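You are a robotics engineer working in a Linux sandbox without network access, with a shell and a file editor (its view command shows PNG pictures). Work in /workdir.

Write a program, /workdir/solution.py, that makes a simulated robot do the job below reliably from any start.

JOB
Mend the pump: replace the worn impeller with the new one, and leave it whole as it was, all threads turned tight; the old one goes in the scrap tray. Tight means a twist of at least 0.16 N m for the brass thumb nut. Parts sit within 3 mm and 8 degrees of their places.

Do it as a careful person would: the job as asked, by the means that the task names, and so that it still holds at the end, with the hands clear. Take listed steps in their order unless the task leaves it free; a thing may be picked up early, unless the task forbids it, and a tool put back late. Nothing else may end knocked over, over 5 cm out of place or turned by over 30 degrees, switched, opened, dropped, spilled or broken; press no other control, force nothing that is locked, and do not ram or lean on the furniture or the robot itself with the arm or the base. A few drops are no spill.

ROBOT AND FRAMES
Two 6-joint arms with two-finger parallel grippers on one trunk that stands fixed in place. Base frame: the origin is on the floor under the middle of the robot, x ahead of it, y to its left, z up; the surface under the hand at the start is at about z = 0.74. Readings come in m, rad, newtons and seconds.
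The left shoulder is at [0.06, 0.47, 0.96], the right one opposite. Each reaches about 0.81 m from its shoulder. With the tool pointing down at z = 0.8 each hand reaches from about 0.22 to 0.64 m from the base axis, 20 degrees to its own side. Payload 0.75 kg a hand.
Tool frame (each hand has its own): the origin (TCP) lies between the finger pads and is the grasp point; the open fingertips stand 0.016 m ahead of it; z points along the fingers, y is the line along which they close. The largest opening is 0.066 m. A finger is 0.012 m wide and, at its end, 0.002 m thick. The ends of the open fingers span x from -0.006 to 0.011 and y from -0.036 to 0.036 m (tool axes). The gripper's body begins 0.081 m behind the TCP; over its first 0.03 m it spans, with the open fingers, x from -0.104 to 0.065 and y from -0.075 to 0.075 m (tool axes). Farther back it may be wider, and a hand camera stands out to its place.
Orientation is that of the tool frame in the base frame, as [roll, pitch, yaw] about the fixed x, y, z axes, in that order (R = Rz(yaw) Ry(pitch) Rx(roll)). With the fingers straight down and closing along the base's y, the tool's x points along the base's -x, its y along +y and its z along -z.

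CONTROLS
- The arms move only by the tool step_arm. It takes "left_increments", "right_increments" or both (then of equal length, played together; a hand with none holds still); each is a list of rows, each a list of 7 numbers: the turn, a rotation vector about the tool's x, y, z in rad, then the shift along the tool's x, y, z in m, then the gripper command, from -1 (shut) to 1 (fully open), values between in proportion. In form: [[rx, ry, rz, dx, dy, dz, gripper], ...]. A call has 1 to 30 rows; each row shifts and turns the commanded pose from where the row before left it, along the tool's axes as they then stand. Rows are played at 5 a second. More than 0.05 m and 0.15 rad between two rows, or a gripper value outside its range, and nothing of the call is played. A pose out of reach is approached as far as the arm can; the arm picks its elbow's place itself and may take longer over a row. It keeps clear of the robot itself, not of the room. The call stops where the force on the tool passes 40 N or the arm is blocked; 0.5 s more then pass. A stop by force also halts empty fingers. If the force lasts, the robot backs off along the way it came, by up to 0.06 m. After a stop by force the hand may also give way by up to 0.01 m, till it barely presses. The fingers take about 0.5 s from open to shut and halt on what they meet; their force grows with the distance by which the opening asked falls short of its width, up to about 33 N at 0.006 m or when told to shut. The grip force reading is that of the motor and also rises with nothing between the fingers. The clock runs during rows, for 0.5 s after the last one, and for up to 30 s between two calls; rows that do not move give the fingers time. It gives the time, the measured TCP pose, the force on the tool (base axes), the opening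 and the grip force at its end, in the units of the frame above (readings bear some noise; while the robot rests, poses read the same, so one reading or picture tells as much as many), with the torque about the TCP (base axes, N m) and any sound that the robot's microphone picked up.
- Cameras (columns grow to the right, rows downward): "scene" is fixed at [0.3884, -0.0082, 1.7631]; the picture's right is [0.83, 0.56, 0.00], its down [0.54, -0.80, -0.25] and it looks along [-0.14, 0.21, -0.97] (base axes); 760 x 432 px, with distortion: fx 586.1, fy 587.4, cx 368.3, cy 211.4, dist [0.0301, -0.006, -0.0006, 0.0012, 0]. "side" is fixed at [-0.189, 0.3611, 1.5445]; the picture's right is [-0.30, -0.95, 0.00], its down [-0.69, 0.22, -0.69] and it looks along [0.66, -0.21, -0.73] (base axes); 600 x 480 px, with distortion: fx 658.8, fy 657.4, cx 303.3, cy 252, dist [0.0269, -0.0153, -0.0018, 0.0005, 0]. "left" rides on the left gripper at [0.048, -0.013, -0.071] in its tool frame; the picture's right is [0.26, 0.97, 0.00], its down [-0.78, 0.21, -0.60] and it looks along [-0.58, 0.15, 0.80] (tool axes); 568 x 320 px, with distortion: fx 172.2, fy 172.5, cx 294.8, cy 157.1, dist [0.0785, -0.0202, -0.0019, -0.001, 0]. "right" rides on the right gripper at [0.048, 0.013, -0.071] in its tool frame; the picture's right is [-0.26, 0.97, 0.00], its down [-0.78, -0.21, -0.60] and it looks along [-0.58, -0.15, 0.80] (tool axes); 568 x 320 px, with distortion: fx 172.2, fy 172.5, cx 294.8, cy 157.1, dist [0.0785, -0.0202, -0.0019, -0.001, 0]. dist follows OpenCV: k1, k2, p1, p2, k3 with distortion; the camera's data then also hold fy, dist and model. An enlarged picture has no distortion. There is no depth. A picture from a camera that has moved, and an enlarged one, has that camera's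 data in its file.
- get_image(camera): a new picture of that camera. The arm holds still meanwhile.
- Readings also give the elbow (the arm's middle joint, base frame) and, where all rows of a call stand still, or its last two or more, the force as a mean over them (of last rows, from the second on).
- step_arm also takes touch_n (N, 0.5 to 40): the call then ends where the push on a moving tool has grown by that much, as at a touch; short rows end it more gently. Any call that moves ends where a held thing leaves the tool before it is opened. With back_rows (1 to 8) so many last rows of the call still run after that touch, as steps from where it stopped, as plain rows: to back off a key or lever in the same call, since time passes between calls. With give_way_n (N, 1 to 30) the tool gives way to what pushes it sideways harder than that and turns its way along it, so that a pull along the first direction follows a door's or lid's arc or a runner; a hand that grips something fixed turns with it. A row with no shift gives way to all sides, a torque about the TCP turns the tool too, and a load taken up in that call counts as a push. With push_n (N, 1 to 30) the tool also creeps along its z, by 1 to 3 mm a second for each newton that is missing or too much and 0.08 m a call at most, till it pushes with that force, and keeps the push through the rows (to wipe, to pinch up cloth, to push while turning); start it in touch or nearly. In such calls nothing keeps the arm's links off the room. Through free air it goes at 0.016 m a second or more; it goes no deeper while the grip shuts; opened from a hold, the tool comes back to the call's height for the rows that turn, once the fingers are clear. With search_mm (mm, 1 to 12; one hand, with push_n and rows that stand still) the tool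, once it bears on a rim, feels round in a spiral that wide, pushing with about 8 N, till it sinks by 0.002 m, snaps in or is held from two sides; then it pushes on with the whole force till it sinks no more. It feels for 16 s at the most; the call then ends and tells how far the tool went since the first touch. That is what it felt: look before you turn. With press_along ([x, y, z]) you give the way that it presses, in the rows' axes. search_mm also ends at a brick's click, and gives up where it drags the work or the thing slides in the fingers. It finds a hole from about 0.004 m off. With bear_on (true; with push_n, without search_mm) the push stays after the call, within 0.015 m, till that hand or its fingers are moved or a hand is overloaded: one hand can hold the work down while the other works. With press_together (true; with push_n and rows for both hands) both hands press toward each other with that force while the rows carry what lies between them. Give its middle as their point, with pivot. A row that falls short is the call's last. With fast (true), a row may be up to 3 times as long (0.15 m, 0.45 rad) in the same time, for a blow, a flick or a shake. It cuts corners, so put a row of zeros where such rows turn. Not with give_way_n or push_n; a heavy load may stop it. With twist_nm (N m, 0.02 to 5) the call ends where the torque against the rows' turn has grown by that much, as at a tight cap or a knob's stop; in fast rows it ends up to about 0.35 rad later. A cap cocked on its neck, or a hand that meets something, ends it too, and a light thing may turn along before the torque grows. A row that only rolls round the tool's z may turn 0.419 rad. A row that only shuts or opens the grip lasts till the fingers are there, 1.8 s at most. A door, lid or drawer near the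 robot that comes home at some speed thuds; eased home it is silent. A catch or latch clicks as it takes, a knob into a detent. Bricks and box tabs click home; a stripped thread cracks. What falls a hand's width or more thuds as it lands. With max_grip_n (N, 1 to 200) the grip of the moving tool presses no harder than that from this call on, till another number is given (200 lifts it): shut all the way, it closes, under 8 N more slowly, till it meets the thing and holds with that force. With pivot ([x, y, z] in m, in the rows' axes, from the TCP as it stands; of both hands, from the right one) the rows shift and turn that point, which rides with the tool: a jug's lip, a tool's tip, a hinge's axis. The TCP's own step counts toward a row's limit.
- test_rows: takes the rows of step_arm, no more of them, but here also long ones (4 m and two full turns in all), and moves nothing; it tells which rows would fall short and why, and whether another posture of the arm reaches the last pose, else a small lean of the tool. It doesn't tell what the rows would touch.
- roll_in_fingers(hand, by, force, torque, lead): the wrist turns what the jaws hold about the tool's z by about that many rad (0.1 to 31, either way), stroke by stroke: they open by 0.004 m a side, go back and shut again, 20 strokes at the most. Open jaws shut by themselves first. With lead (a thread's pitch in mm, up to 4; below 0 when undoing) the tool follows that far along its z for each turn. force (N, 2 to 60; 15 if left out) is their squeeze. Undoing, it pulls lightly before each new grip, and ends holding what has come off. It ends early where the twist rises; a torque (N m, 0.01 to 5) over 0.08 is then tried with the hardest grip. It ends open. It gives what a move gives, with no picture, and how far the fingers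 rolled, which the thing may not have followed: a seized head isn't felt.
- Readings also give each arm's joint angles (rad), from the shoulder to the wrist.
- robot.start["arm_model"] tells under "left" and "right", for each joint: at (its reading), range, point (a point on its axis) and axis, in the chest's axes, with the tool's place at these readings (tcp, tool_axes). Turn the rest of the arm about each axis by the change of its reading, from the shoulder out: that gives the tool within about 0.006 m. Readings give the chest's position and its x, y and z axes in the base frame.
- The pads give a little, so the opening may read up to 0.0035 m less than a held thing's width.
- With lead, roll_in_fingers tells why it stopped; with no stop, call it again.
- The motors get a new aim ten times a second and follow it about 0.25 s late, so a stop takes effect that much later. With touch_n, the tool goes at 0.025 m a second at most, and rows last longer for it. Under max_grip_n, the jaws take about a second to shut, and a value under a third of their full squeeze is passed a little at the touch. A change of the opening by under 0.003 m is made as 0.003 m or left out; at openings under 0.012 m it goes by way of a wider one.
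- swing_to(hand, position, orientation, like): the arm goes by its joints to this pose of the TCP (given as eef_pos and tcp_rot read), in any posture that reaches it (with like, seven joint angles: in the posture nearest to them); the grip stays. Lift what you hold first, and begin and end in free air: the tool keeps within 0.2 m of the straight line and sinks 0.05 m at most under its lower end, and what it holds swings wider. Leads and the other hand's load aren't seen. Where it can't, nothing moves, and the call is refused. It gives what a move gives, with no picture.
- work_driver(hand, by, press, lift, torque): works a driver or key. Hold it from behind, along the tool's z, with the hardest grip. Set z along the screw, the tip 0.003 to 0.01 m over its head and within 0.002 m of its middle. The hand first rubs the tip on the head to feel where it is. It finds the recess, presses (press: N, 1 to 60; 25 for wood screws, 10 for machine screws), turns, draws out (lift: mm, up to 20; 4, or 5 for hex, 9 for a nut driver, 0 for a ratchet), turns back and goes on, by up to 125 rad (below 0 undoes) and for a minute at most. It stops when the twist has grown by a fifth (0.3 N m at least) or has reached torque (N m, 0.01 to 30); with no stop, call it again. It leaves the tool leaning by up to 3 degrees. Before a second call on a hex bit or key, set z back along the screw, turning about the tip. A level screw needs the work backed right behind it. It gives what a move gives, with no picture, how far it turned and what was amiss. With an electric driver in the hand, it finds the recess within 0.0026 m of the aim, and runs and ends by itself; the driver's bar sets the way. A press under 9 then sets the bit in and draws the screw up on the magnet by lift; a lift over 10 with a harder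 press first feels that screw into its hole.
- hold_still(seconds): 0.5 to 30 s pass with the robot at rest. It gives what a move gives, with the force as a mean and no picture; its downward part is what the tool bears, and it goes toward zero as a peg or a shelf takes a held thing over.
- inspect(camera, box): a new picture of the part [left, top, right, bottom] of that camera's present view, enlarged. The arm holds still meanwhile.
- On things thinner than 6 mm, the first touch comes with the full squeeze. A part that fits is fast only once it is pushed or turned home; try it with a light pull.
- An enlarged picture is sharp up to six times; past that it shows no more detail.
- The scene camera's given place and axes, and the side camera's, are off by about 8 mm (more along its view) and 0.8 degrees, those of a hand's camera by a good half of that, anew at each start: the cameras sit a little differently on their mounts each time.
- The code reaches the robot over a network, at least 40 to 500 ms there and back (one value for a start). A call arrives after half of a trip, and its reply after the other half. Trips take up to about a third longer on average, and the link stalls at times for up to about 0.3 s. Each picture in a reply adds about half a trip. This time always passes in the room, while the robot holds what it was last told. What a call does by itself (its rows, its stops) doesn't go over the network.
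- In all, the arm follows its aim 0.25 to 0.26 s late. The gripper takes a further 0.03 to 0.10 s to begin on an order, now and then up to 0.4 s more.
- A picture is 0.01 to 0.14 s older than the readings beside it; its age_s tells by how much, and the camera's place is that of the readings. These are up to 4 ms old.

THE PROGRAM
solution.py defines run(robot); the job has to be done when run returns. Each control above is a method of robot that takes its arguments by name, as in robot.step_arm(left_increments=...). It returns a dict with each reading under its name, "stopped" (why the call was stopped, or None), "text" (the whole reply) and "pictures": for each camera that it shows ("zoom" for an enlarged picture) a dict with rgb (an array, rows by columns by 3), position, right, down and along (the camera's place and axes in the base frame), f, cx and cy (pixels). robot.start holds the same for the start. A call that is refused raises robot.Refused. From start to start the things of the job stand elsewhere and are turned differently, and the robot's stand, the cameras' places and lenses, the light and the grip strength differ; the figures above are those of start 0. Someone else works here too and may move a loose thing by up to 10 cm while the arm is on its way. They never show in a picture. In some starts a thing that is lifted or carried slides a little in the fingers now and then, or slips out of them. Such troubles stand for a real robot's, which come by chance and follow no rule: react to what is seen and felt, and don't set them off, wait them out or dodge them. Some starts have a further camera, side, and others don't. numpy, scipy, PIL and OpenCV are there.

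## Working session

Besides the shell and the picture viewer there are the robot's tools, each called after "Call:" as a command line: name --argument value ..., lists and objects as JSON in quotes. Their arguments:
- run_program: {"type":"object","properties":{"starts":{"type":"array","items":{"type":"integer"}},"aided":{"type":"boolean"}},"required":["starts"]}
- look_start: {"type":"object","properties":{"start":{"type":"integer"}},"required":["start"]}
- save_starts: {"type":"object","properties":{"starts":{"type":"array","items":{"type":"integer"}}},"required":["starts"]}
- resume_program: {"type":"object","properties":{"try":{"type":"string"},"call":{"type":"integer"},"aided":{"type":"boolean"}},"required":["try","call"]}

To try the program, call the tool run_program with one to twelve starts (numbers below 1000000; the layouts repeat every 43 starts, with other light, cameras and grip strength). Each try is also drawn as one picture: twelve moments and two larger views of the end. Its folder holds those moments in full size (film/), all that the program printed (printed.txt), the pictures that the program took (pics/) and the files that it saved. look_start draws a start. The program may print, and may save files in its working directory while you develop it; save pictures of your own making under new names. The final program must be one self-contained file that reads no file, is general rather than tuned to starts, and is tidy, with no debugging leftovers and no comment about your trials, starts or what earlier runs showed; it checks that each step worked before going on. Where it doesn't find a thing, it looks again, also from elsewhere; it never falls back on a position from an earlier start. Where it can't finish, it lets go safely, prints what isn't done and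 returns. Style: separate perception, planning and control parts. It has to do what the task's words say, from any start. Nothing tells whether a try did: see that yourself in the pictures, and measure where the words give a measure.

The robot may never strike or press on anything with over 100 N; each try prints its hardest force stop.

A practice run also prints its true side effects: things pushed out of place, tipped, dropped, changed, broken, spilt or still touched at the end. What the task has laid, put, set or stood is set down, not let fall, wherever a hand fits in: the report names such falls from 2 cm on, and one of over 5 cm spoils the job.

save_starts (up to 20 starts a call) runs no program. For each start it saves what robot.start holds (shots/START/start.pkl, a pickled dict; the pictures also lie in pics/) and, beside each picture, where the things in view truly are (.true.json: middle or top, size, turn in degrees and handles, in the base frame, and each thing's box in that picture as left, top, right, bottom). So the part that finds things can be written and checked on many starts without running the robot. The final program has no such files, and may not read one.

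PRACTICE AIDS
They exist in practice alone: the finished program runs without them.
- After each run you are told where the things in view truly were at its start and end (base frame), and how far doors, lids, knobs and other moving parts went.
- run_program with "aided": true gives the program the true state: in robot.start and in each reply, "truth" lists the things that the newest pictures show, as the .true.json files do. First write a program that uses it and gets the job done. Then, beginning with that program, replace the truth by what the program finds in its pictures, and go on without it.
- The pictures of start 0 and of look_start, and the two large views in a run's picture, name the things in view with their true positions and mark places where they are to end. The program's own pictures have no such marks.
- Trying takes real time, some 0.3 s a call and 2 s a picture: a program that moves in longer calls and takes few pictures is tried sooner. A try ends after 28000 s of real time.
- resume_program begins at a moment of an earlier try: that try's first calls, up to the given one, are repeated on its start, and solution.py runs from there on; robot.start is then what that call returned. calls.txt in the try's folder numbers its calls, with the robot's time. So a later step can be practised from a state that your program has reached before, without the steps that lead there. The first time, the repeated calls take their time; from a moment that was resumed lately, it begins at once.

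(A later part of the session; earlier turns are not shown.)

```bash
cd /workdir; cp -r src old/src_026; cat src/arm.py src/plan.py
```

```text
from plan import *

# ---------------------------------------------------------------------------
# Control: one arm with its gripper and camera
# ---------------------------------------------------------------------------

FIRM_GRIP = 60


class Mishap(Exception):
    """A step went wrong in a way that another attempt may put right."""


class Impasse(Exception):
    """The job can't be finished."""


class Arm:
    """Poses are true poses of the tool; joints are as the motors report them, aim as they are commanded.

    load is the part in the fingers, hold its pose in the tool's frame, width what the fingers are made ready for.
    """

    def __init__(self, robot, side):
        self.robot, self.side = robot, side
        self.chain = Chain(robot.start, side)
        self.read(robot.start)
        self.lens = View(robot.start["pictures"][side])
        self.read_mount = inverse(self.chain.forward(self.joints)) @ self.lens.given_pose
        self.calibration = Calibration(self.chain, self.read_mount)
        self.aim = self.resting_aim()
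        self.asked_opening = FULL_OPENING
        self.load = self.hold = None
        self.width = FULL_OPENING - FINGER_PLAY
        self.setbacks, self.pairs = [], []

    def read(self, reply):
        angles = reply[self.side + "_tcp_rot"]
        pose = pose_of(reply[self.side + "_eef_pos"], Rotation.from_euler("xyz", angles).as_matrix())
        self.joints = self.chain.inverse(pose)
        self.opening = reply[self.side + "_grip_width"]
        self.upthrust = reply[self.side + "_ft_force"][2]
        self.twist = -pose[:3, 2] @ reply[self.side + "_torque"]
        self.reply = reply

    @property
    def pose(self):
        return self.calibration.tool(self.joints)

    def friction(self, joints):
        """How far each joint's aim must lead before the joint moves: (downward, upward)."""
        reach = length(self.chain.forward(joints)[:2, 3] - self.chain.shoulder[:2])
        half = np.array([3.1, 8 + 24 * reach, 6.3, 2.2, 3.6, 2.2]) * 1e-3
        sag = np.array([0, -35 * reach, -3, 0, 0, 0]) * 1e-3
        return sag - half, sag + half

    def resting_aim(self):
        return self.joints + np.mean(self.friction(self.joints), axis=0)

    def play(self, aims, **options):
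        """Send aims for the joints as rows. A stop ends the series, and its reason is returned."""
        steps = []
        for before, after in zip([self.aim] + list(aims), aims):
            twist = twist_between(self.chain.forward(before), self.chain.forward(after))
            count = int(max(length(twist[:3]) / 0.045, length(twist[3:]) / 0.145)) + 1
            poses = [self.chain.forward(before + (after - before) * k / count) for k in range(count + 1)]
            steps += [inverse(first) @ second for first, second in zip(poses, poses[1:])]
        grip = float(np.clip(2 * self.asked_opening / FULL_OPENING - 1, -1, 1))
        rows = [[*map(float, rot_vector(step[:3, :3])), *map(float, step[:3, 3]), grip] for step in steps]
        for batch in np.array_split(rows, (len(rows) + 29) // 30):
            self.read(self.robot.step_arm(**{self.side + "_increments": batch.tolist()}, **options))
            stopped = self.reply["stopped"] or ("out of reach" in self.reply["text"] and "the arm fell short")
            if stopped:
                self.aim = self.resting_aim()
                return stopped
        self.aim = np.array(aims[-1])
        return None

    def follow(self, path, free=True, **options):
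        """Go through a list of joint positions, leading each joint by its friction; free: touching nothing."""
        start, before, lead, aims = self.joints, self.joints, self.aim - self.joints, []
        heading = np.zeros(6)
        for joints in path:
            low, high = self.friction(joints)
            step = joints - before
            heading = np.where(np.abs(step) > 1e-4, np.sign(step), heading)
            lead = np.where(heading > 0, np.maximum(high, lead), np.where(heading < 0, np.minimum(low, lead), lead))
            aims.append(joints + lead)
            before = joints
        stopped = self.play(aims + aims[-1:] * 2, **options)
        if free and not stopped:
            sliding = heading * (self.joints - (path[-3] if len(path) > 2 else start)) > 3e-3
            self.aim += 0.6 * sliding * (self.joints + np.where(heading > 0, high, low) - self.aim)
        return stopped

    def go(self, path, free=True):
        """Follow a path that must not end in a stop or with the load gone."""
        stopped = self.follow(path, free)
        if self.load is not None and not self.grips():
            raise Mishap(f"the {self.load.name} left the fingers")
        if stopped:
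            raise Mishap(stopped)

    def move(self, pose, step=0.02, free=True):
        self.go(self.calibration.line(self.pose, pose, step), free)

    def arc(self, start, centre, angle, rise=0.0):
        """Joint positions that swing the tool from a pose round an upright axis."""
        shares, offset = np.linspace(0, 1, int(abs(angle) / 0.135) + 2)[1:], shifted(start, -centre)
        return [self.calibration.joints(pose_of(centre + UP * rise * share, rot_z(angle * share)) @ offset)
                for share in shares]

    def settle(self, pose, tolerance=0.5 * MM, height=1.0 * MM):
        """Friction makes the joints land a little off: nudge the fewest of them until the tool is there."""
        scale = np.array([tolerance, tolerance, height, 0.7 * DEG, 0.7 * DEG, 0.7 * DEG])
        for attempt in range(25):
            miss = twist_between(self.pose, pose) / scale
            if max(length(miss[:2]), abs(miss[2]), length(miss[3:5]), abs(miss[5])) < 1 + max(attempt - 12, 0) / 8:
                break
            effect = np.column_stack([twist_between(self.pose, self.calibration.tool(self.joints + 1e-5 * joint))
                                      for joint in np.eye(6)]) / 1e-5 / scale[:, None]
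            plans = []
            for chosen in list(itertools.product((0, 1), repeat=6))[1:]:
                change = np.linalg.lstsq(effect * chosen, miss, rcond=None)[0] * chosen
                scatter = np.sum((effect * chosen * 1.2e-3) ** 2)
                plans.append((np.sum((effect @ change - miss) ** 2) + scatter, chosen, change))
            self.go([self.joints + min(plans)[2]])
        self.relax()

    def relax(self):
        """Aim where the joints are, so that they neither creep nor press."""
        self.play([self.resting_aim()] * 2)

    def open(self, opening):
        self.asked_opening = opening
        self.play([self.aim] * 2)

    def make_ready(self, width):
        self.width = width
        self.open(width + FINGER_PLAY)

    def shut(self):
        self.asked_opening = 0.0
        self.play([self.aim] * 2, max_grip_n=FIRM_GRIP)

    def grips(self):
        return abs(self.opening - self.width) < 3.5 * MM

    def take(self, part):
        """Count a part as held; the pads have centred it between them."""
        self.load, self.hold, part.pose = part, inverse(self.pose) @ part.pose, None
        self.hold[1, 3] -= part.middle(self.hold)[1]

    def let_go(self):
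        if self.load is not None:
            self.load.pose, self.load = levelled(self.pose @ self.hold), None
        self.make_ready(self.width)

    def look(self, points=None):
        """A picture of the hand's camera, enlarged to the given points of the world."""
        self.lens.pose = self.calibration.camera(self.joints)
        view = take_view(self.robot, self.side, self.lens, points)
        view.joints = self.joints_in(view)
        view.tool = self.calibration.tool(view.joints)
        view.pose = view.tool @ self.calibration.mount
        view.blinds = [(finger_shape(self.opening), view.tool, 1.2 * MM)]
        if self.load is not None:
            view.blinds.append((self.load.shape, view.tool @ self.hold, 1.2 * MM))
        return view

    def joints_in(self, view):
        """The joints at the moment of a picture. Its given place differs from the readings by two fixed shifts."""
        read, given = self.chain.forward(self.joints), view.given_pose @ inverse(self.read_mount)
        self.pairs.append((np.c_[read[:3, :3], np.eye(3)], given[:3, 3] - read[:3, 3]))
        terms, gaps = map(np.concatenate, zip(*self.pairs))
        shifts = np.linalg.solve(terms.T @ terms + 0.01 * np.eye(6), terms.T @ gaps)
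        return self.chain.inverse(shifted(given, -self.pairs[-1][0] @ shifts))
from see import *
from kin import *

# ---------------------------------------------------------------------------
# Planning: grasps, parking spots, strokes and routes. A part is gripped with
# the pads parallel to its axis; the hand may lean to reach farther.
# ---------------------------------------------------------------------------

LEANS = np.arange(-30, 51, 5) * DEG
TIPPING_LEANS = np.arange(-45, 51, 5) * DEG
YAWS = np.arange(24) * 15 * DEG
RELAY_COST = 4.0
NEAREST, FARTHEST = 0.27, 0.585
PADS = pose_of(mm(3.5, 0, 10.3))
FINGER_PLAY = 11 * MM
LOOSE_RISE = 6 * MM

# direct: the part goes to its goal; else to the spot, or to any spot if that is None.
Carry = namedtuple("Carry", "cost arm grasp width direct spot")
Stroke = namedtuple("Stroke", "cost arm lean low high")


def cheapest(plans):
    return min((plan for plan in plans if plan and np.isfinite(plan.cost)), key=lambda plan: plan.cost, default=None)


def lean_cost(lean):
    return (lean / (25 * DEG)) ** 2


def tool_axes(lean, yaw):
    """Fingers down, then leaning toward the heading yaw, with the camera's side underneath."""
    return rot_z(yaw) @ rot([0, -lean, 0]) @ np.diag([-1.0, 1.0, -1.0])


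def pinch_at(point, lean, yaw):
    """The tool's pose with a point between the middles of its pads."""
    return pose_of(point, tool_axes(lean, yaw)) @ inverse(PADS)


def grasp_of(part, lean, yaw):
    """The tool's pose in the part's frame, with the fingertips ending at the grip level."""
    return pinch_at(UP * (part.grip_level + 5.5 * MM * np.cos(lean) + 4.8 * MM * abs(np.sin(lean))), lean, yaw)


@cache
def grasps_of(part):
    return np.array([[grasp_of(part, lean, yaw) for yaw in YAWS] for lean in LEANS])


def fallen_pinches(nut, pose):
    """Ways to grip a fallen nut: a frame between the pads, the hand's headings in it, the width and an extra cost.

    It is taken across its head; where it lies in a tight place, also from a little aside or by its ends.
    """
    head, foot = apply(pose, UP * nut.HEAD_LEVEL), -pose[:3, 2]
    if foot[2] > 0.7:
        return [(pose_of([*head[:2], nut.bottom(pose) + 10 * MM]), YAWS, nut.grip_width, 0.0)]
    along = heading_of(foot) + np.array([0, np.pi])
    aside = [(pose_of(head + UP * 3 * MM, rot(foot * side * 15 * DEG)), along, nut.grip_width, 9.0) for side in (-1, 1)]
    return [(pose_of(head), along, nut.grip_width, 0.0), *aside,
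            (pose_of(nut.middle(pose)), along + np.pi / 2, nut.height, 2.0)]


def stances(part, hold):
    """Ways to put down a part that is held like this, best first: each has a cost and the part's pose over the spot.

    A nut that is held too far askew to be stood up is laid down, foot toward x.
    """
    if not isinstance(part, Nut):
        return [(0.0, np.eye(4))]
    askew = np.pi - tilt_of(hold)
    options = [(lean_cost(askew) + RELAY_COST * (askew > 45 * DEG), np.eye(4))] if askew < 53 * DEG else []
    for lean in TIPPING_LEANS:
        rotation = tool_axes(lean, 0) @ hold[:3, :3]
        tilt = tilt_of(rotation)
        if 74 * DEG < tilt < 112 * DEG or tilt > 176 * DEG:
            cost = 3 * RELAY_COST + lean_cost(lean) + ((tilt - 85 * DEG) / (15 * DEG)) ** 2
            options.append((cost, part.resting(rot_z(-heading_of(-rotation[:, 2])) @ rotation)))
    return sorted(options, key=lambda option: option[0])


@cache
def hand_points(opening):
    """Points on the hand in the tool's frame, and the extra room that each one needs."""
    fingers = finger_shape(opening).solids
    blades = [np.linspace(finger.corners[:4], finger.corners[4:], 10).reshape(-1, 3) for finger in fingers[::2]]
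    knuckles = [finger.corners for finger in fingers[1::2]]
    boxes = [mm(*itertools.product(*sides)) for sides in (
        ((-35, 0, 35), (-75, -45, -15, 15, 45, 75), (-81, -111)), ((-113, -85, -60), (-23, 23), (-90, -140)),
        ((38, 66), (-28, 0, 28), (-62, -90)), ((-35, 35), (-35, 35), (-150, -190, -230)))]
    groups = [np.vstack(group) for group in (blades, knuckles, boxes)]
    return np.vstack(groups), np.repeat(mm(0, 4, 10), [len(group) for group in groups])


def clearance(obstacles, tools, opening, most, load=np.zeros((0, 3)), daring=0.0):
    """For each pose of the tool, how far the hand and its load stay from the obstacles. daring cuts the extra room."""
    points, extra = hand_points(round(opening, 3))
    points, extra, gaps = np.vstack([points, load]), np.r_[np.maximum(extra - daring, 0), np.zeros(len(load))], []
    for batch in np.array_split(tools, len(tools) // 500 + 1):
        placed = points @ batch[:, :3, :3].swapaxes(1, 2) + batch[:, None, :3, 3]
        distance = obstacles.distance(placed.reshape(-1, 3), most + extra.max()).reshape(len(batch), -1)
        gaps.append(np.minimum((distance - extra).min(axis=1), most))
    return np.concatenate(gaps)


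def strain(arm, tools):
    """How hard each pose of the tool is for the arm, more so where something just went wrong; infinite if too hard."""
    joints = arm.calibration.joints(tools)
    stretch = arm.chain.stretch(joints)
    cost = (np.maximum(stretch - 0.5, 0) / 0.05) ** 2 + (np.maximum(stretch - 0.55, 0) / 0.015) ** 2
    for setback in arm.setbacks:
        cost = cost + 2 * np.exp(-np.sum((joints - setback) ** 2, axis=-1) / 0.5 ** 2)
    possible = (stretch > NEAREST) & (stretch < FARTHEST) & (arm.chain.room(joints) > 0.1) & (joints[..., 4] > 0.3)
    return np.where(possible, cost, np.inf), joints


def grip_costs(arm, tools, width, obstacles=None, spare_spin=True, daring=0.0):
    """The cost of gripping something this wide at these poses of the tool; without obstacles, a lower bound of it."""
    cost, joints = strain(arm, tools)
    if spare_spin:
        cost = np.where(np.abs(joints[..., 5]) < 2.7, cost + (joints[..., 5] / 3) ** 4, np.inf)
    possible = np.isfinite(cost)
    if obstacles is not None and possible.any():
        gap = clearance(obstacles, tools[possible], width + FINGER_PLAY, 12 * MM, daring=daring)
        cost[possible] += np.where(gap > 1.5 * MM, ((12 * MM - gap) / (8 * MM)) ** 2, np.inf)
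    return cost


def can_pass(arm, joints):
    return (arm.chain.stretch(joints) < FARTHEST + 0.012) & (arm.chain.room(joints) > 0.04)


def ceiling(arm, pose):
    """The level up to which the arm can take the tool straight up from a pose."""
    rises = np.arange(1, 90) * 5 * MM
    possible = can_pass(arm, arm.calibration.joints(np.array([raised(pose, rise) for rise in rises])))
    return pose[2, 3] + np.r_[0, rises][np.argmin(np.r_[possible, False])]


def stowed(arm):
    """The pose in which an arm waits, out of the fixed cameras' way."""
    heading = np.sign(arm.chain.shoulder[1]) * 10 * DEG
    return pose_of(arm.chain.shoulder + polar(0.22, heading, 0.1), tool_axes(0, heading))


def by_turn(first, second):
    """For each turn of a part, the sums of the costs of its grasps before and after that turn."""
    return first + np.stack([np.roll(second, -turn, axis=-1) for turn in range(len(YAWS))], axis=-3)


class Planner:
    def __init__(self, world, arms):
        self.world, self.arms = world, arms
        self.cover_spot = None

    def goal_of(self, part):
        """Where a part belongs once the pump is open, and in how many ways it may stand there."""
        world = self.world
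        if part is world.worn:
            return raised(world.tray.pose, 4 * MM), len(YAWS)
        if part is world.new:
            return world.pump @ world.shaft @ part.seat, part.ways
        return raised(world.pump @ part.seat, LOOSE_RISE * isinstance(part, Nut)), part.ways

    def is_home(self, part):
        goal, _ = self.goal_of(part)
        miss = apply(inverse(goal), part.pose[:3, 3])
        if part is self.world.worn:
            return bool(np.all(np.abs(miss) < mm(35, 50, 12)))
        if isinstance(part, Nut):
            return length(miss[:2]) < 2.5 * MM and -LOOSE_RISE - 4 * MM < miss[2] < 3 * MM
        return is_near(goal, part.aligned(part.pose, goal), 3 * MM, 10 * DEG)

    def obstacles(self, arm, *without):
        """The table with its things, the robot's stand and shoulders, and the other arm's waiting hand."""
        obstacles, robot = self.world.solids(*without), Shape()
        obstacles.block((-1, -1, 0), (1.5, 1, TABLE_LEVEL))
        obstacles.drum([(63 * MM, TABLE_LEVEL), (63 * MM, self.world.pump[2, 3] - 2 * MM)], self.world.pump[:2, 3])
        robot.block((-0.3, -0.65, 0), (0.18, 0.65, 0.835))
        for side in (-1, 1):
            robot.drum([(0.09, 0.835), (0.09, 1.3)], arm.chain.shoulder * [1, side, 1])
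        robot.drum([(0.04, 1.03), (0.11, 1.12), (0.11, 1.35)], stowed(arm)[:3, 3] * [1, -1, 1])
        return obstacles.joined(robot, arm.calibration.stand)

    def spots(self, part):
        """Poses on the bare table where the part has room, and what each costs."""
        world = self.world
        room = np.minimum(world.room, world.solids(part).distance(world.cells + UP * 3 * MM, 0.2))
        if self.cover_spot is not None and part is not world.cover and world.on_pump(world.cover.pose):
            room = np.minimum(room, np.linalg.norm(world.cells - self.cover_spot[:3, 3], axis=1) - world.cover.radius)
        room, away = room - part.radius, np.linalg.norm(world.cells - world.table[:3, 3], axis=1)
        cost = (np.maximum(55 * MM - room, 0) / (20 * MM)) ** 2 + np.maximum(0.12 - room, 0) / 0.05 + (away / 0.25) ** 2
        chosen = (room > 8 * MM) & (away < 0.34)
        return np.array([pose_of(cell) for cell in world.cells[chosen]]).reshape(-1, 4, 4), cost[chosen]

    def keep_room_for_cover(self):
        carry = self.carry(self.world.cover, park=True)
        self.cover_spot = carry and carry.spot

    def carry(self, part, park=False):
        """The first leg of an upright part's way to its goal: straight there or to a spot on the table; or None."""
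        (goal, ways), grasps, width = self.goal_of(part), grasps_of(part), part.grip_width
        obstacles = {arm: self.obstacles(arm, part) for arm in self.arms}
        leaning, takes, gives, plan = lean_cost(LEANS[:, None]), {}, {}, None
        for arm in self.arms:
            takes[arm] = grip_costs(arm, part.pose @ grasps, width, obstacles[arm]) + leaning
            ends = grip_costs(arm, goal @ grasps, width, obstacles[arm])
            gives[arm] = np.tile(ends.reshape(len(LEANS), ways, -1).min(axis=1), ways)
            total = takes[arm] + gives[arm]
            if not park:
                grasp = grasps.reshape(-1, 4, 4)[total.argmin()]
                plan = cheapest([plan, Carry(total.min(), arm, grasp, width, True, None)])
        if plan and plan.cost < RELAY_COST + 2:
            return plan

        def relay(spot, cost, obstacles):
            there = {arm: grip_costs(arm, spot @ grasps, width, obstacles.get(arm)) for arm in self.arms}
            onward = np.min([by_turn(gives[arm] + leaning, there[arm]).min(axis=(1, 2)) for arm in self.arms], axis=0)
            totals = np.array([by_turn(takes[arm], there[arm]) + onward[:, None, None] for arm in self.arms])
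            arm, turn, lean, yaw = np.unravel_index(totals.argmin(), totals.shape)
            cost += totals.min() / 2 + RELAY_COST
            return Carry(cost, self.arms[arm], grasps[lean, yaw], width, False, turned(spot, YAWS[turn]))

        options = sorted(((relay(spot, cost, {}).cost, cost, spot) for spot, cost in zip(*self.spots(part))),
                         key=lambda option: option[0])
        for tried, (bound, cost, spot) in enumerate(options):
            if plan and (tried > 60 or bound > plan.cost - 0.2):
                break
            plan = cheapest([plan, relay(spot, cost, obstacles)])
        return plan

    def righting(self, nut, daring=0.0):
        """A grasp of a fallen nut that tips it toward upright, or at least takes it to a better place; or None."""
        pose, plans = raised(nut.pose, max(TABLE_LEVEL - nut.bottom(nut.pose), 0)), []
        for arm in self.arms:
            obstacles = self.obstacles(arm, nut)
            for frame, yaws, width, extra in fallen_pinches(nut, pose):
                tools = frame @ np.array([[pinch_at((0, 0, 0), lean, yaw) for yaw in yaws] for lean in TIPPING_LEANS])
                costs = grip_costs(arm, tools, width, obstacles, daring=daring) + lean_cost(TIPPING_LEANS[:, None])
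                for tool, cost in zip(tools[np.isfinite(costs)], costs[np.isfinite(costs)]):
                    plans += [Carry(cost + extra + onward, arm, inverse(pose) @ tool, width, False, None)
                              for onward, _ in stances(nut, inverse(tool) @ pose)[:1]]
        return cheapest(plans) or (None if daring else self.righting(nut, 6 * MM))

    def landing(self, arm, poses, extra=0.0):
        """Of these poses for the held part, the one that the arm reaches best, or None."""
        costs = grip_costs(arm, np.asarray(poses) @ inverse(arm.hold), arm.width, self.obstacles(arm)) + extra
        return poses[costs.argmin()] if np.isfinite(costs.min()) else None

    def any_spot(self, arm):
        """A pose on the table for the held part, or None. A nut that can't stand yet is put where it can be tipped."""
        spots, costs = self.spots(arm.load)
        if len(spots) == 0:
            return None
        turns = np.array([pose_of(rotation=rot_z(yaw)) for yaw in YAWS[::2]])
        spots, costs = (spots[:, None] @ turns).reshape(-1, 4, 4), np.repeat(costs, len(turns))
        for _, stance in stances(arm.load, arm.hold)[:4]:
            onward = 0.0
            if not stands(stance):
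                tools = spots @ pinch_at(mm(-10, 0, 12), 40 * DEG, 0)
                onward = np.min([grip_costs(one, tools, arm.width, self.obstacles(one)) for one in self.arms], axis=0)
            pose = self.landing(arm, spots @ stance, costs + np.minimum(onward, 20))
            if pose is not None:
                return pose
        return None

    def stroke(self, nut):
        """The arm, lean and range of headings that turn a nut best, a whole number of its flats wide; or None."""
        tools, strokes = pose_of(apply(self.world.pump, nut.seat[:3, 3])) @ grasps_of(nut), []
        for arm in self.arms:
            costs = grip_costs(arm, tools, nut.grip_width, self.obstacles(arm, nut), spare_spin=False)
            spins = arm.calibration.joints(tools)[..., 5]
            for lean, first, steps in itertools.product(np.flatnonzero(LEANS >= 0), range(len(YAWS)), range(3, 22, 3)):
                window = (first + np.arange(steps + 1)) % len(YAWS)
                if np.abs(np.diff(spins[lean, window])).max() < 1:
                    cost = costs[lean, window].max() + lean_cost(LEANS[lean]) + len(YAWS) / steps
                    strokes.append(Stroke(cost, arm, LEANS[lean], YAWS[first], YAWS[first] + steps * YAWS[1]))
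        return cheapest(strokes)

    def outlooks(self, arm, target, distances, count, room):
        """Poses from which the hand's camera sees a place: the easiest first, then as unlike as can be."""
        tools = np.array([pose_of(target, tool_axes(lean, yaw)) @ pose_of([0.3 * distance, 0, -distance])
                          for distance in distances for lean in np.arange(0, 46, 9) * DEG for yaw in YAWS])
        costs, joints = strain(arm, tools)
        away = np.linalg.norm(tools[:, :3, 3] - target, axis=1)
        costs += (joints[:, 5] / 2.2) ** 4 + (1 + tools[:, 2, 2]) * 8 + (away - away.min()) / 0.03
        costs[clearance(self.obstacles(arm), tools, FULL_OPENING, room) < room] = np.inf
        if not np.isfinite(costs.min()):
            return []
        chosen = [costs.argmin()]
        while len(chosen) < count:
            gaps = np.linalg.norm((joints[:, None] - joints[chosen]) * [3, 3, 2, 2, 2, 1], axis=2).min(axis=1)
            chosen.append(np.argmax(gaps - 0.15 * costs))
        return list(tools[chosen])

    def route(self, arm, goal, room):
        """Joint positions that rise, sweep over and come down, as low as leaves this much room; or None."""
        start, joints, obstacles = arm.pose, arm.calibration.joints, self.obstacles(arm)
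        load = np.zeros((0, 3)) if arm.load is None else apply(arm.hold, arm.load.corners[::3])
        ends = [(pose, ceiling(arm, pose)) for pose in (start, goal)]
        for arch in (0, 0.15, 0.3, 0.5):
            for level in np.arange(min(start[2, 3], goal[2, 3]), 1.12, 0.015):
                up, over = [raised(pose, max(min(level, highest) - pose[2, 3], 0)) for pose, highest in ends]
                way = np.vstack([joints(up), sweep(joints(up), joints(over))])
                way += np.outer(np.sin(np.linspace(0, np.pi, len(way))), [0, -arch, 0, 0, arch, 0])
                if arch and not can_pass(arm, way[1:-1]).all():
                    break
                tools = np.array([arm.calibration.tool(place) for place in way])
                if clearance(obstacles, tools, max(arm.opening, arm.asked_opening), room, load).min() >= room:
                    rise = arm.calibration.line(start, up) + [way[0]] if up[2, 3] > start[2, 3] else []
                    fall = [way[-1]] * 2 + arm.calibration.line(over, goal) if over[2, 3] > goal[2, 3] else []
                    return rise + list(way) + fall
        return None
```

```bash
cd /workdir; cat src/world.py src/see.py; cat tools/ev.py tools/tight.py; ls runs | tail -20
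```

```text
from find import *

# ---------------------------------------------------------------------------
# Perception: what is known of the scene. The world frame is the base frame,
# moved by a little so that the pump stands where it was first seen.
# ---------------------------------------------------------------------------

TABLE_LEVEL = 0.74


class Thing:
    """Something loose that is the same in so many ways when turned about its z.

    Its pose is None while it is held or has never been seen; missing means that it has to be looked for.
    """

    doubt = np.array([3 * MM, 3 * MM, 0.1 * MM, 0.1 * DEG, 0.1 * DEG, 5 * DEG])

    def __init__(self, name, shape, ways):
        self.name, self.shape, self.ways = name, shape, ways
        self.corners = np.vstack([solid.corners for solid in shape.solids])
        self.radius = np.linalg.norm(self.corners[:, :2], axis=1).max()
        self.height = self.corners[:, 2].max()
        self.repeat = 45 * DEG if shape is IMPELLER else 2 * np.pi / ways
        self.pose, self.missing = None, False

    def middle(self, pose):
        return apply(pose, UP * self.height / 2)

    def bottom(self, pose):
        return apply(pose, self.corners)[:, 2].min()

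    def outline(self, pose, margin):
        """Points that a picture has to hold to show the thing."""
        return ball(self.middle(pose), np.hypot(self.radius, self.height / 2) + margin)

    def lies(self, pose, step, turn):
        """For each way to rest, upright first, the poses to try in a search on a grid this fine."""
        turn = min(turn, self.repeat / 2)
        count = int(np.ceil(turn / np.clip(2 * step / self.radius, 1 * DEG, 12 * DEG)))
        return [[turned(pose, angle) for angle in np.linspace(-turn, turn, 2 * count + 1)]]

    def aligned(self, pose, like):
        """Of the poses in which the thing is the same as in this one, the one that is turned most like another."""
        turn = yaw_of(inverse(pose) @ like)
        return turned(pose, turn - wrap(turn, 2 * np.pi / self.ways))


class Part(Thing):
    """A part of the pump. Its seat and the top of the peg that it slides onto are given in the pump's frame."""

    doubt = np.array([3 * MM] * 3 + [0.5 * DEG] * 2 + [5 * DEG])

    def __init__(self, name, shape, ways, grip_level, grip_width, seat, peg_top):
        super().__init__(name, shape, ways)
        self.grip_level, self.grip_width = grip_level, grip_width
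        self.seat, self.peg_top = pose_of(seat), peg_top


class Nut(Part):
    """A thumb nut. It is top-heavy, so it may also lie on its side or stand on its head."""

    LYING_TILT = 78 * DEG
    HEAD_LEVEL = 27 * MM

    def __init__(self, name, stud):
        super().__init__(name, NUT, 24, 22 * MM, 21.6 * MM, stud + UP * EAR_HEIGHT, STUD_HEIGHT)
        self.turns_on_stud = 6.6

    def resting(self, rotation):
        """The pose in which the nut, turned like this, rests with its middle over the origin."""
        middle = rotation[:, 2] * self.height / 2
        return pose_of([-middle[0], -middle[1], -(self.corners @ rotation[2]).min()], rotation)

    def lies(self, pose, step, turn):
        spot = [*self.middle(pose)[:2], self.bottom(pose)]
        lying = [rot_z(yaw) @ rot([0, self.LYING_TILT, 0]) for yaw in np.arange(0, 360, 12) * DEG]
        return [[shifted(self.resting(rotation), spot) for rotation in lie]
                for lie in ([np.eye(3)], lying, [rot([0, np.pi, 0])])]

    def aligned(self, pose, like):
        return turned(pose, yaw_of(inverse(pose) @ like))


class World:
    def __init__(self):
        self.nuts = [Nut(f"{place} nut", stud) for place, stud in zip(("far", "left", "right"), STUDS)]
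        self.cover = Part("cover", COVER, 1, 40 * MM, 31.5 * MM, (0, 0, 0), STUD_HEIGHT)
        self.worn, self.new = [Part(name, IMPELLER, 4, 17 * MM, 17.6 * MM, UP * SHOULDER_HEIGHT, SHAFT_HEIGHT)
                               for name in ("worn impeller", "new impeller")]
        self.tray, self.leaflet = Thing("scrap tray", TRAY, 2), Thing("leaflet", LEAFLET, 1)
        self.things = self.nuts + [self.cover, self.worn, self.new, self.tray, self.leaflet]
        self.shaft = np.eye(4)
        self.cells = self.room = None
        self.place_pump([0.38, 0], 0)

    def place_pump(self, place, yaw):
        """Take it that the assembled pump stands here."""
        self.table = pose_of([*place, TABLE_LEVEL], rot_z(yaw))
        self.pump = raised(self.table, FLANGE_HEIGHT)
        for part in self.nuts + [self.cover, self.worn]:
            part.pose = self.pump @ part.seat

    def on_pump(self, pose):
        if pose is None:
            return False
        place = apply(inverse(self.pump), pose[:3, 3])
        return length(place[:2]) < 65 * MM and place[2] > -10 * MM

    def solids(self, *without):
        """All that stands on the table, as one shape in the world frame."""
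        solids = Shape()
        for shape, pose in ((BODY, self.pump), (SEAT, self.pump), (SHAFT, self.pump @ self.shaft)):
            solids = solids.joined(shape, pose, edges=False)
        for thing in self.things:
            if thing.pose is not None and thing not in without:
                solids = solids.joined(thing.shape, thing.pose, edges=False)
        return solids

    def landmark(self):
        """The pump as it now looks, in its own frame."""
        landmark = BODY.joined(SEAT).joined(SHAFT, self.shaft)
        for thing in self.things:
            if self.on_pump(thing.pose):
                landmark = landmark.joined(thing.shape, inverse(self.pump) @ thing.pose, thing.shape is not IMPELLER)
        return landmark
from world import *

# ---------------------------------------------------------------------------
# Perception: cameras, and what is found and measured with them. A camera is
# anything whose look(points) gives a view that is enlarged to these points.
# ---------------------------------------------------------------------------

HELD_DOUBT = np.array([2 * MM] * 3 + [4 * DEG] * 3)
PUMP_DOUBT = np.array([1.5 * MM] * 3 + [0.4 * DEG] * 3)
GOOD_SUPPORT = 0.45
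SURE_SUPPORT = 0.55
TRAY_REDNESS = 15
LEVEL, UPRIGHT = np.eye(3), rot([np.pi / 2, 0, 0])


def take_view(robot, camera, lens, points=None):
    """A new picture; with points, enlarged to the part of the lens's view that holds them."""
    if points is None:
        reply = robot.get_image(camera=camera)
    else:
        size = np.array([lens.width, lens.height])
        pixels = np.clip(lens.project(points), 0, size)
        low, high = pixels.min(axis=0), pixels.max(axis=0)
        span = size * np.clip(((high - low) / size).max(), 1 / 6, 1)
        corner = np.clip((low + high - span) / 2, 0, size - span)
        reply = robot.inspect(camera=camera, box=[int(edge) for edge in np.r_[corner, corner + span]])
    return View(next(iter(reply["pictures"].values())), lens.pose)


class FixedCamera:
    def __init__(self, robot, name):
        self.robot, self.name = robot, name
        self.lens = View(robot.start["pictures"][name])
        self.correction = np.eye(4)

    def look(self, points=None):
        self.lens.pose = self.correction @ self.lens.given_pose
        view = take_view(self.robot, self.name, self.lens, points)
        view.pose = self.correction @ view.given_pose
        return view


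def search_step(reach):
    return max(reach / 12, 1.5 * MM)


def best(fits, least=GOOD_SUPPORT):
    """The fit with the most support, or None if none has this much."""
    return max((fit for fit in fits if fit and fit.support > least), key=lambda fit: fit.support, default=None)


def fit_near(view, shape, guesses, doubt, reach=0.0, plane=LEVEL):
    """A shape's fit, after a search in a plane round the guesses; None where the picture doesn't bear it out."""
    step, guess = search_step(reach), guesses[0]
    if reach > 0:
        guess = search(view, shape, guesses, level_grid(reach, step) @ plane.T, step)[0]
    fit = fit_shape([view], shape, guess, doubt, np.clip(1.7 * step / pixel_size(view, guess[:3, 3]), 6, 20))
    return fit if fit.support > GOOD_SUPPORT and fit.count > 40 else None


def find_pump(camera, world, reach):
    """Where a fixed camera sees the assembled pump, within reach of where it is believed to be; or None."""
    pump, step = world.landmark(), 8 * MM
    guesses = [turned(world.pump, turn) for turn in np.arange(-90, 91, 15) * DEG]
    for guess in search(camera.look(), pump, guesses, level_grid(reach, step), step, keep=3):
        view = camera.look(ball(guess[:3, 3] - UP * 0.02, 0.11))
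        finer = [turned(guess, turn) for turn in np.arange(-12, 13, 3) * DEG]
        fit = fit_near(view, pump, finer, [8 * MM] * 3 + [1 * DEG] * 2 + [3 * DEG], 0.012)
        if fit and fit.support > SURE_SUPPORT:
            return fit.pose
    return None


def measure(camera, world, thing, guess, reach=0.0, turn=0.0, plane=LEVEL):
    """The fit of a thing that rests within reach of the guess and is turned by so much at most, or None."""
    view = camera.look(thing.outline(guess, reach + 8 * MM))
    view.blinds.append((world.solids(thing), np.eye(4), 0))
    lies = thing.lies(guess, search_step(reach), turn) if reach > 0 else [[guess]]
    fit = best(fit_near(view, thing.shape, lie, thing.doubt, reach, plane)
               for lie in (lies[:1] if world.on_pump(guess) else lies))
    if fit and thing.shape is IMPELLER and turn > thing.repeat / 2:
        # The vanes repeat twice as often as the square bore does.
        other = fit_near(view, IMPELLER, [turned(fit.pose, thing.repeat)], thing.doubt)
        if other and other.support_of("bore") > fit.support_of("bore"):
            return other
    return fit


def measure_pump(camera, world):
    """The pump's pose as this camera sees it from where it is now, or None."""
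    fit = fit_near(camera.look(ball(world.pump[:3, 3], 0.07)), world.landmark(), [world.pump], PUMP_DOUBT)
    return fit and fit.pose


def measure_shaft(camera, world):
    """How the bare shaft stands in the pump's frame, or None."""
    pump = measure_pump(camera, world)
    if pump is None:
        return None
    view = camera.look(ball(pump[:3, 3] + UP * SHAFT_HEIGHT / 2, 0.02))
    doubt = [0.5 * MM] * 3 + [0.3 * DEG] * 2 + [5 * DEG]
    fit = best(fit_near(view, SHAFT, [turned(pump, turn)], doubt) for turn in np.arange(-45, 45, 10) * DEG)
    return fit and pose_of(rotation=rot_z(yaw_of(inverse(pump) @ fit.pose)))


def measure_hold(arm, world):
    """The pose, in the tool's frame, of the part that the arm holds, or None. It may have slid between the pads."""
    view = arm.look(arm.load.outline(arm.pose @ arm.hold, 8 * MM))
    view.blinds = view.blinds[:1] + [(world.solids(), np.eye(4), -2 * MM)]
    guesses, pads = [view.tool @ arm.hold], view.tool[:3, :3] @ UPRIGHT
    fit = best(fit_near(view, arm.load.shape, guesses, HELD_DOUBT, reach, pads) for reach in (0, 9 * MM))
    return fit and inverse(view.tool) @ fit.pose


def seek(camera, world, thing, around, reach):
    """Search the table round a place for a thing, and check each candidate in an enlarged view; a fit or None."""
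    start = pose_of([*around[:2], TABLE_LEVEL], world.table[:3, :3])
    step = np.clip(thing.radius / 12, 3 * MM, 12 * MM)
    shifts, solids = level_grid(reach, step), world.solids(thing)
    middles = thing.middle(start) + shifts
    view = camera.look(middles if reach < 0.2 else None)
    view.blinds.append((solids, np.eye(4), 0))
    if thing is world.tray:
        allowed = view.pick(view.smooth, middles + mm(42, 0, 0))[:, 1] > TRAY_REDNESS
    else:
        allowed = (solids.distance(middles, 0.01) > 0.004) & (view.shows(middles) | (thing is world.leaflet))
    guesses = sum(thing.lies(start, step, 40 * DEG if thing is world.leaflet else np.pi), [])
    turn = np.pi if isinstance(thing, Part) else 8 * DEG
    return best((measure(camera, world, thing, guess, 3 * step, turn)
                 for guess in search(view, thing.shape, guesses, shifts[allowed], step, keep=3)), SURE_SUPPORT)


def map_table(view, centre):
    """Cells of the table's plane, and for each how far the bare table reaches around it."""
    cell = 4 * MM
    steps = np.arange(-110, 111) * cell
    cells = centre + np.stack(np.meshgrid(steps, steps, [0]), axis=-1).reshape(-1, 3)
    shades = np.log(cv2.GaussianBlur(view.rgb.astype(np.float32), (0, 0), 1.2) + 4)
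    shades = view.pick(shades, cells).reshape(len(steps), len(steps), 3)
    tint = shades - shades.mean(axis=2, keepdims=True)
    contrast = cv2.morphologyEx(shades.mean(axis=2), cv2.MORPH_GRADIENT, np.ones((3, 3)))
    plain = (contrast < 0.09) & view.shows(cells).reshape(contrast.shape)
    beside_pump = np.abs(np.hypot(*np.meshgrid(steps, steps)) - 0.135) < 0.025
    plain &= np.linalg.norm(tint - np.median(tint[beside_pump & plain], axis=0), axis=2) < 0.07
    plain = cv2.morphologyEx(plain.astype(np.uint8), cv2.MORPH_OPEN, np.ones((3, 3)))
    patches = cv2.connectedComponents(plain, connectivity=4)[1]
    shares = np.bincount(patches[beside_pump & (plain > 0)])
    bare = np.isin(patches, np.flatnonzero(shares > 0.1 * shares.sum())).astype(np.uint8)
    room = (cv2.distanceTransform(np.pad(bare, 1), cv2.DIST_L2, 5)[1:-1, 1:-1] + 2 * bare) * cell
    return cells.reshape(tint.shape)[::4, ::4].reshape(-1, 3), room[::4, ::4].ravel()
"""ev.py RUNPREFIX: first line of each chain of exceptions, sounds, stops"""
import sys,re,glob
for run in sorted(glob.glob('/workdir/runs/'+sys.argv[1]+'*')):
    print('==',run[14:]); call=0; prev=False; n=0; ctx=''
    for l in open(run+'/log.txt'):
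        s=l.strip(); d=len(l)-len(l.lstrip()); m=re.search(r'#(\d+)',l)
        if m: call=int(m.group(1))
        if s.startswith('Traceback'): break
        if s.startswith('> ') and d==1: ctx=s[2:s.rfind('#')]
        ev=s.startswith('!!') and not prev or s.startswith('SOUND') or ('STOP' in s and 'torque grew' not in s) or s.startswith(('< pick False','< calibrate False','< tighten False'))
        prev=s.startswith('!!')
        if ev and n<int(sys.argv[2]) if len(sys.argv)>2 else ev: n+=1; print('  #%d [%s] %s'%(call,ctx.strip(),s[s.find('STOP'):][:130] if 'STOP' in s else s[:150]))
"""tight.py RUN: twist and opening in each tighten()"""
import sys,re,glob
for name in sys.argv[1:]:
    run=glob.glob('/workdir/runs/*'+name)[-1]; on=False; print(run[14:])
    for l in open(run+'/log.txt'):
        s=l.strip()
        if s.startswith('> tighten') or s.startswith('> run_down'):
            if on: print(' ',head,' '.join(row[-26:]))
            on=True; row=[]; head=s[2:]; d=len(l)-len(l.lstrip())
        elif on and s.startswith('> ') and len(l)-len(l.lstrip())<=d: print(' ',head,' '.join(row[-26:])); on=False
        elif on and s.startswith('< stroke'): head+=' '+' '.join(s.split()[3:])
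        elif on and s.startswith('< feel_flats'): row=['flats',s.split()[2]]
        elif on and s.startswith('. '):
            m=re.search(r'y(-?\d+) t.*Tt (\S+) w (\S+)',s)
            if float(m.group(3))<26 and ('tighten' in head or 'STOP' in s): row.append('%s:%s/%s%s'%(m.group(1),m.group(2).replace('0.','.'),m.group(3),'STOP' if 'STOP' in s else ''))
    if on: print(' ',head,' '.join(row[-26:]))
025_start21
025_start29
025_start3
025_start4
025_start43
025_start48
025_start6
025_start8
026_start0
026_start11
026_start12
026_start13
026_start15
026_start2
026_start21
026_start29
026_start4
026_start43
026_start5
026_start8
```

```bash
cd /workdir; python tools/ev.py 026 30; cat tools/debug.py; ls runs/026_start5 | head -20
```

```text
== 026_start0
== 026_start11
== 026_start12
== 026_start13
  #892 [bring  left nut] STOP stopped in row 24 (left hand): the held thing left the tool; the commanded pose is now the measured one
  #892 [bring  left nut] SOUND heard: thud
  #892 [bring  left nut] !! travel Mishap the left nut left the fingers
  #903 [bring  left nut] !! locate Mishap the left nut is not where it was
  #932 [bring  left nut] !! bring Mishap the left nut is out of reach
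  #940 [bring  left nut] !! bring Mishap the left nut is out of reach
== 026_start15
== 026_start2
== 026_start21
  #1580 [screw_on  right nut] !! pick Mishap the right nut did not come along
== 026_start29
  #819 [pick  cover Carry(1.797 left [-1.1 1.8 57.8 y-60 t150.0] 0.0315 True None)] !! locate Mishap the cover is not where it was
  #843 [pick  cover Carry(2.01 left [-1.1 1.8 57.8 y-60 t150.0] 0.0315 True None)] STOP stopped in row 5 (left hand): the held thing left the tool; the commanded pose is now the measured one
  #843 [pick  cover Carry(2.01 left [-1.1 1.8 57.8 y-60 t150.0] 0.0315 True None)] !! pick Mishap the cover left the fingers
== 026_start4
  #926 [deliver  Carry(0.7859 left [-0.1 0.2 57.7 y-60 t160.0] 0.0315 True None)] !! slide_on Mishap the cover does not slide on
  #945 [pick  cover Carry(1.185 left [-0.2 0.1 57.7 y-30 t160.0] 0.0315 True None)] < pick False 4s
== 026_start43
  #872 [bring  left nut] !! locate Mishap the left nut is not where it was
  #889 [bring  left nut] < pick False
  #894 [bring  left nut] !! locate Mishap the left nut is not where it was
== 026_start5
== 026_start8
# ---- debugging layer (never part of the final program)
import pickle, time, traceback, functools, os
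np.set_printoptions(suppress=True,linewidth=220,precision=3)
LOG=[]; TXT=open('log.txt','w'); DEPTH=[0]; DBG={'calls':0,'m':None,'ck':{},'step':-1}
def say(*a): print(' '*DEPTH[0]+' '.join(str(x) for x in a),file=TXT,flush=True)
def tw(a,b): t=twist_between(a,b); return np.r_[t[:3]*1e3,t[3:]/DEG].round(1)
def brief(x):
    if isinstance(x,Arm): return x.side
    if isinstance(x,Thing): return x.name
    if isinstance(x,FixedCamera): return x.name
    if isinstance(x,Fit): return '%.2f '%x.support+brief(x.pose)
    if isinstance(x,np.ndarray) and x.shape==(4,4): return '[%.1f %.1f %.1f y%.0f t%.1f]'%(*(x[:3,3]*1e3),yaw_of(x if x[2,2]>0 else x@np.diag([-1.,1,-1,1]))/DEG,tilt_of(x)/DEG)
    if isinstance(x,tuple) and hasattr(x,'_fields'): return type(x).__name__+'('+' '.join(brief(v) for v in x)+')'
    if isinstance(x,float): return '%.4g'%x
    if isinstance(x,(World,View,Job,Pilot,Scout,Carrier,Turner,Planner,list,functools.partial)) or callable(x) or isinstance(x,np.ndarray) and x.size>6: return ''
    return str(x)[:100]
def traced(f,name):
    @functools.wraps(f)
    def g(*a,**k):
        t0=time.process_time(); say('>',name,*[brief(x) for x in a],*[brief(x) for x in k.values()],'#%d'%DBG['calls']); DEPTH[0]+=1
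        try: r=f(*a,**k)
        except Exception as e:
            say('!!',name,type(e).__name__,e); raise
        finally: DEPTH[0]-=1
        dt=time.process_time()-t0
        if r is not None or dt>8: say('<',name,brief(r),'%.0fs'%dt if dt>3 else '')
        return r
    return g
for _c in (Pilot,Scout,Carrier,Turner,Job):
    for _n,_f in list(vars(_c).items()):
        if _n.startswith('__') or _n in ('rise_of','hover','grip','check_hold','viewpoints','glances','steps','do','insist','empty_hands'): continue
        if isinstance(_f,staticmethod): setattr(_c,_n,staticmethod(traced(_f.__func__,_n)))
        elif callable(_f): setattr(_c,_n,traced(_f,_n))
for _n in ('carry','stroke','landing','any_spot','righting'): setattr(Planner,_n,traced(getattr(Planner,_n),_n))
for _n in ('seek','find_pump','measure_shaft'): globals()[_n]=traced(globals()[_n],_n)
_fit_shape=fit_shape
def fit_shape(views,shape,guess,doubt,reach):
    f=_fit_shape(views,shape,guess,doubt,reach); v=views[0]; s=f.searches[0]
    if not hasattr(v,'jpg'): v.jpg=cv2.imencode('.jpg',v.rgb,[1,92])[1]
    name={NUT:'nut',COVER:'cover',IMPELLER:'imp',TRAY:'tray',LEAFLET:'leaf',SHAFT:'shaft'}.get(shape,'pump') if not isinstance(shape,list) else 'fingers'
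    LOG.append(dict(tag=name,jpg=v.jpg,focal=v.focal,centre=v.centre,dist=v.dist,pose=v.pose,given=v.given_pose,joints=getattr(v,'joints',None),tool=getattr(v,'tool',None),fit=f.pose,guess=guess,support=f.support,
        px=v.project(apply(f.pose,s.points)).astype(np.float32),hit=s.match(f.pose,1.5)[2].astype(np.float16)))
    say('fit',len(LOG)-1,name,'sup %.2f n %d'%(f.support,f.count),'bore %.2f'%f.support_of('bore') if name=='imp' else '',brief(f.pose),'moved',tw(guess,f.pose))
    return f
_play=Arm.play
def play(a,aims,**o):
    r=_play(a,aims,**o); p=a.reply
    say('.',a.side[0],'#%d'%DBG['calls'],'n%d'%len(aims),brief(a.pose),'s%.3f'%a.chain.stretch(a.joints),'F',np.round(p[a.side+'_ft_force']).astype(int),'Tt %.2f'%a.twist,'w %.1f'%(a.opening*1e3),('STOP '+r) if r else '')
    for l in p['text'].split('\n'):
        if 'sound' in l or 'hear' in l or 'out of reach' in l: say('SOUND',l)
    return r
Arm.play=play
class Spy:
    def __init__(s,robot): s.r=robot; s.start=robot.start; s.Refused=robot.Refused
    def __getattr__(s,n):
        def f(**k):
            DBG['calls']+=1; r=getattr(s.r,n)(**k)
            for t in [t for t in r.get('truth') or [] if 'centre' in t]:
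                key=t['name']; now=(tuple(t['centre']),t.get('yaw'),t.get('tilt'))
                seen=DBG.setdefault('truth',{}).setdefault(key,[])
                if now not in seen[-3 if 'nut' in key else -1:]: seen.append(now); say('truth',key[:14],*now)
            return r
        return f
ARMKEYS=('joints','aim','opening','asked_opening','width','pairs','upthrust','twist'); CALKEYS=('first_mount','mount_doubt','sightings','values')
def snapshot(j):
    w=j.world; side=lambda a:a and a.side
    return pickle.dumps(dict(step=DBG['step'],world={k:getattr(w,k) for k in ('table','pump','shaft','cells','room')},things=[(t.pose,t.missing,getattr(t,'turns_on_stud',0)) for t in w.things],
      arms=[({k:getattr(a,k) for k in ARMKEYS},{k:getattr(a.calibration,k) for k in CALKEYS}) for a in j.pilot.arms],active=side(j.pilot.active),bound=j.pilot.bound_for,usable=[a.side for a in j.planner.arms],
      cover=j.planner.cover_spot,cams={c.name:c.correction for c in j.scout.cameras}))
def restore(j,d):
    w=j.world; arms={a.side:a for a in j.pilot.arms}; vars(w).update(d['world'])
    for t,(p,m,n) in zip(w.things,d['things']): t.pose,t.missing,t.turns_on_stud=p,m,n
    for a,(x,c) in zip(j.pilot.arms,d['arms']): vars(a).update(x); vars(a.calibration).update(c); a.calibration.set_values(c['values'])
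    j.pilot.active=arms.get(d['active']); j.pilot.bound_for=d['bound']; j.planner.arms=[arms[s] for s in d['usable']]; j.planner.cover_spot=d['cover']
    j.scout.cameras=[c for c in j.scout.cameras if c.name in d['cams']]
    for c in j.scout.cameras: c.correction=d['cams'][c.name]
_insist=Job.insist; _steps=Job.steps; _init=Job.__init__
def insist(j,step):
    DBG['step']+=1; DBG['ck'][DBG['calls']]=snapshot(j); say('STEP',DBG['step'],_steps(j)[DBG['step']][0] if DBG['step']<len(_steps(j)) else '','#%d'%DBG['calls']); _insist(j,step)
def init(j,robot):
    DBG['m']=j; _init(j,robot)
    if 'resume' in DBG: restore(j,DBG['resume'])
Job.insist=insist; Job.__init__=init
Job.steps=lambda j: DBG.get('edit',lambda j,s:s)(j,_steps(j)[DBG['step']+1:])
_run=run
def run(robot):
    t0=time.process_time(); spy=Spy(robot)
    if 'RESUME' in globals():
        spy.start=RESUME['start']; DBG['resume']=RESUME['state']; DBG['step']=RESUME['state']['step']-1; DBG['calls']=RESUME['call']
    try: _run(spy)
    except Exception: say(traceback.format_exc()); print(traceback.format_exc().strip().split('\n')[-1][:150])
    finally:
        m=DBG['m']; print('calls',DBG['calls'],'cpu %.0f'%(time.process_time()-t0))
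        st={k:v for k,v in spy.start.items() if k!='pictures'}; st['pictures']={k:{**p,'rgb':np.asarray(p['rgb']).shape} for k,p in spy.start['pictures'].items()}
        pickle.dump(dict(log=LOG,cal={a.side:a.calibration.values for a in m.pilot.arms},ck=DBG['ck'],start=st),open('log.pkl','wb'))
calls.txt
film
film.png
log.pkl
log.txt
pics
printed.txt
solution.py
```

```bash
cd /workdir; python tools/tight.py 026_start5 026_start4 | cut -c1-420
```

```text
026_start5
  run_down  far nut #1259 left 0.5236 5.498 6.283) -44:.03/21.3STOP
  run_down  left nut #1763 left 0 2.618 8.116) 101:-.26/21.3STOP
  run_down  right nut #1938 right 0.2618 6.021 8.378) 102:-.25/21.3STOP
  tighten  far nut #2059 left 0.5236 5.498 6.283) flats 6.283 1:-.02/21.7 -1:.29/21.7 -3:.28/21.7 -5:.30/21.7 -7:.41/21.7 -7:.06/21.7
  tighten  left nut #2106 left 0 2.618 8.116) flats 8.116 105:-.01/21.3 104:.21/21.3 101:.27/21.3 99:.27/21.3 97:.32/21.3 95:.31/21.3 93:.38/21.3 91:.36/21.3 89:.46/21.3 88:-.11/21.3
  tighten  right nut #2164 right 0.2618 6.021 8.378) flats 8.116 105:.01/21.7 104:.18/21.3 102:.21/21.3 99:.22/21.3 97:.24/21.3 95:.29/21.3 93:.30/21.3 91:.44/21.3 91:-.07/21.3
  tighten  far nut #2218 left 0.5236 5.498 6.283) flats 6.246 -2:-.03/21.3 -3:.19/21.3 -5:.30/21.3 -7:.39/21.7 -7:.02/21.7
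  tighten  left nut #2281 left 0 2.618 8.116) flats 7.854 90:.02/21.3 90:.34/21.3 88:.40/21.3 86:.51/21.7 85:-.09/21.7
  tighten  right nut #2331 right 0.2618 6.021 8.378) flats 7.854 90:.05/21.7 89:.37/21.7 87:.38/21.7 87:.03/21.7
026_start4
  run_down  far nut #1118 right 0.4363 0 1.571) 61:-.06/21.4STOP
  run_down  left nut #1375 left 0 2.618 8.116) 164:-.22/21.4STOP
  run_down  right nut #1513 right 0 4.451 9.948) -156:-.22/21.4STOP
  tighten  far nut #1595 right 0.4363 0 1.571) flats 1.063 61:-.03/21.4 59:.16/21.4 57:.17/21.4 55:.13/21.4 53:.18/21.4 51:.17/21.4 49:.16/21.4 46:.32/21.4 44:.37/21.4 42:.36/21.6 42:.05/21.6
  tighten  left nut #1645 left 0 2.618 8.116) flats 7.592 75:-.02/21.4 74:.25/21.4 72:.34/21.4 70:.41/21.4 67:.37/21.4 67:-.02/21.4
  tighten  right nut #1686 right 0 4.451 9.948) flats 9.859 -155:.02/21.4 -156:.18/21.4 -158:.27/21.4 -160:.38/21.4 -163:.30/21.4 -165:.41/21.4 -167:.43/21.4 -167:.01/21.4
  tighten  far nut #1734 right 0.4363 0 1.571) flats 1.555 89:.02/21.4 88:.30/21.4 86:.41/21.4 86:.02/21.4
  tighten  left nut #1770 left 0 2.618 8.116) flats 7.498 69:.02/21.4 69:.32/21.4 67:.37/21.4 64:.38/21.6 63:.48/21.6 63:-.03/21.6
  tighten  right nut #1814 right 0 4.451 9.948) flats 9.687 -165:.01/21.4 -166:.32/21.4 -168:.37/21.4 -170:.41/21.4 -170:.03/21.4
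```

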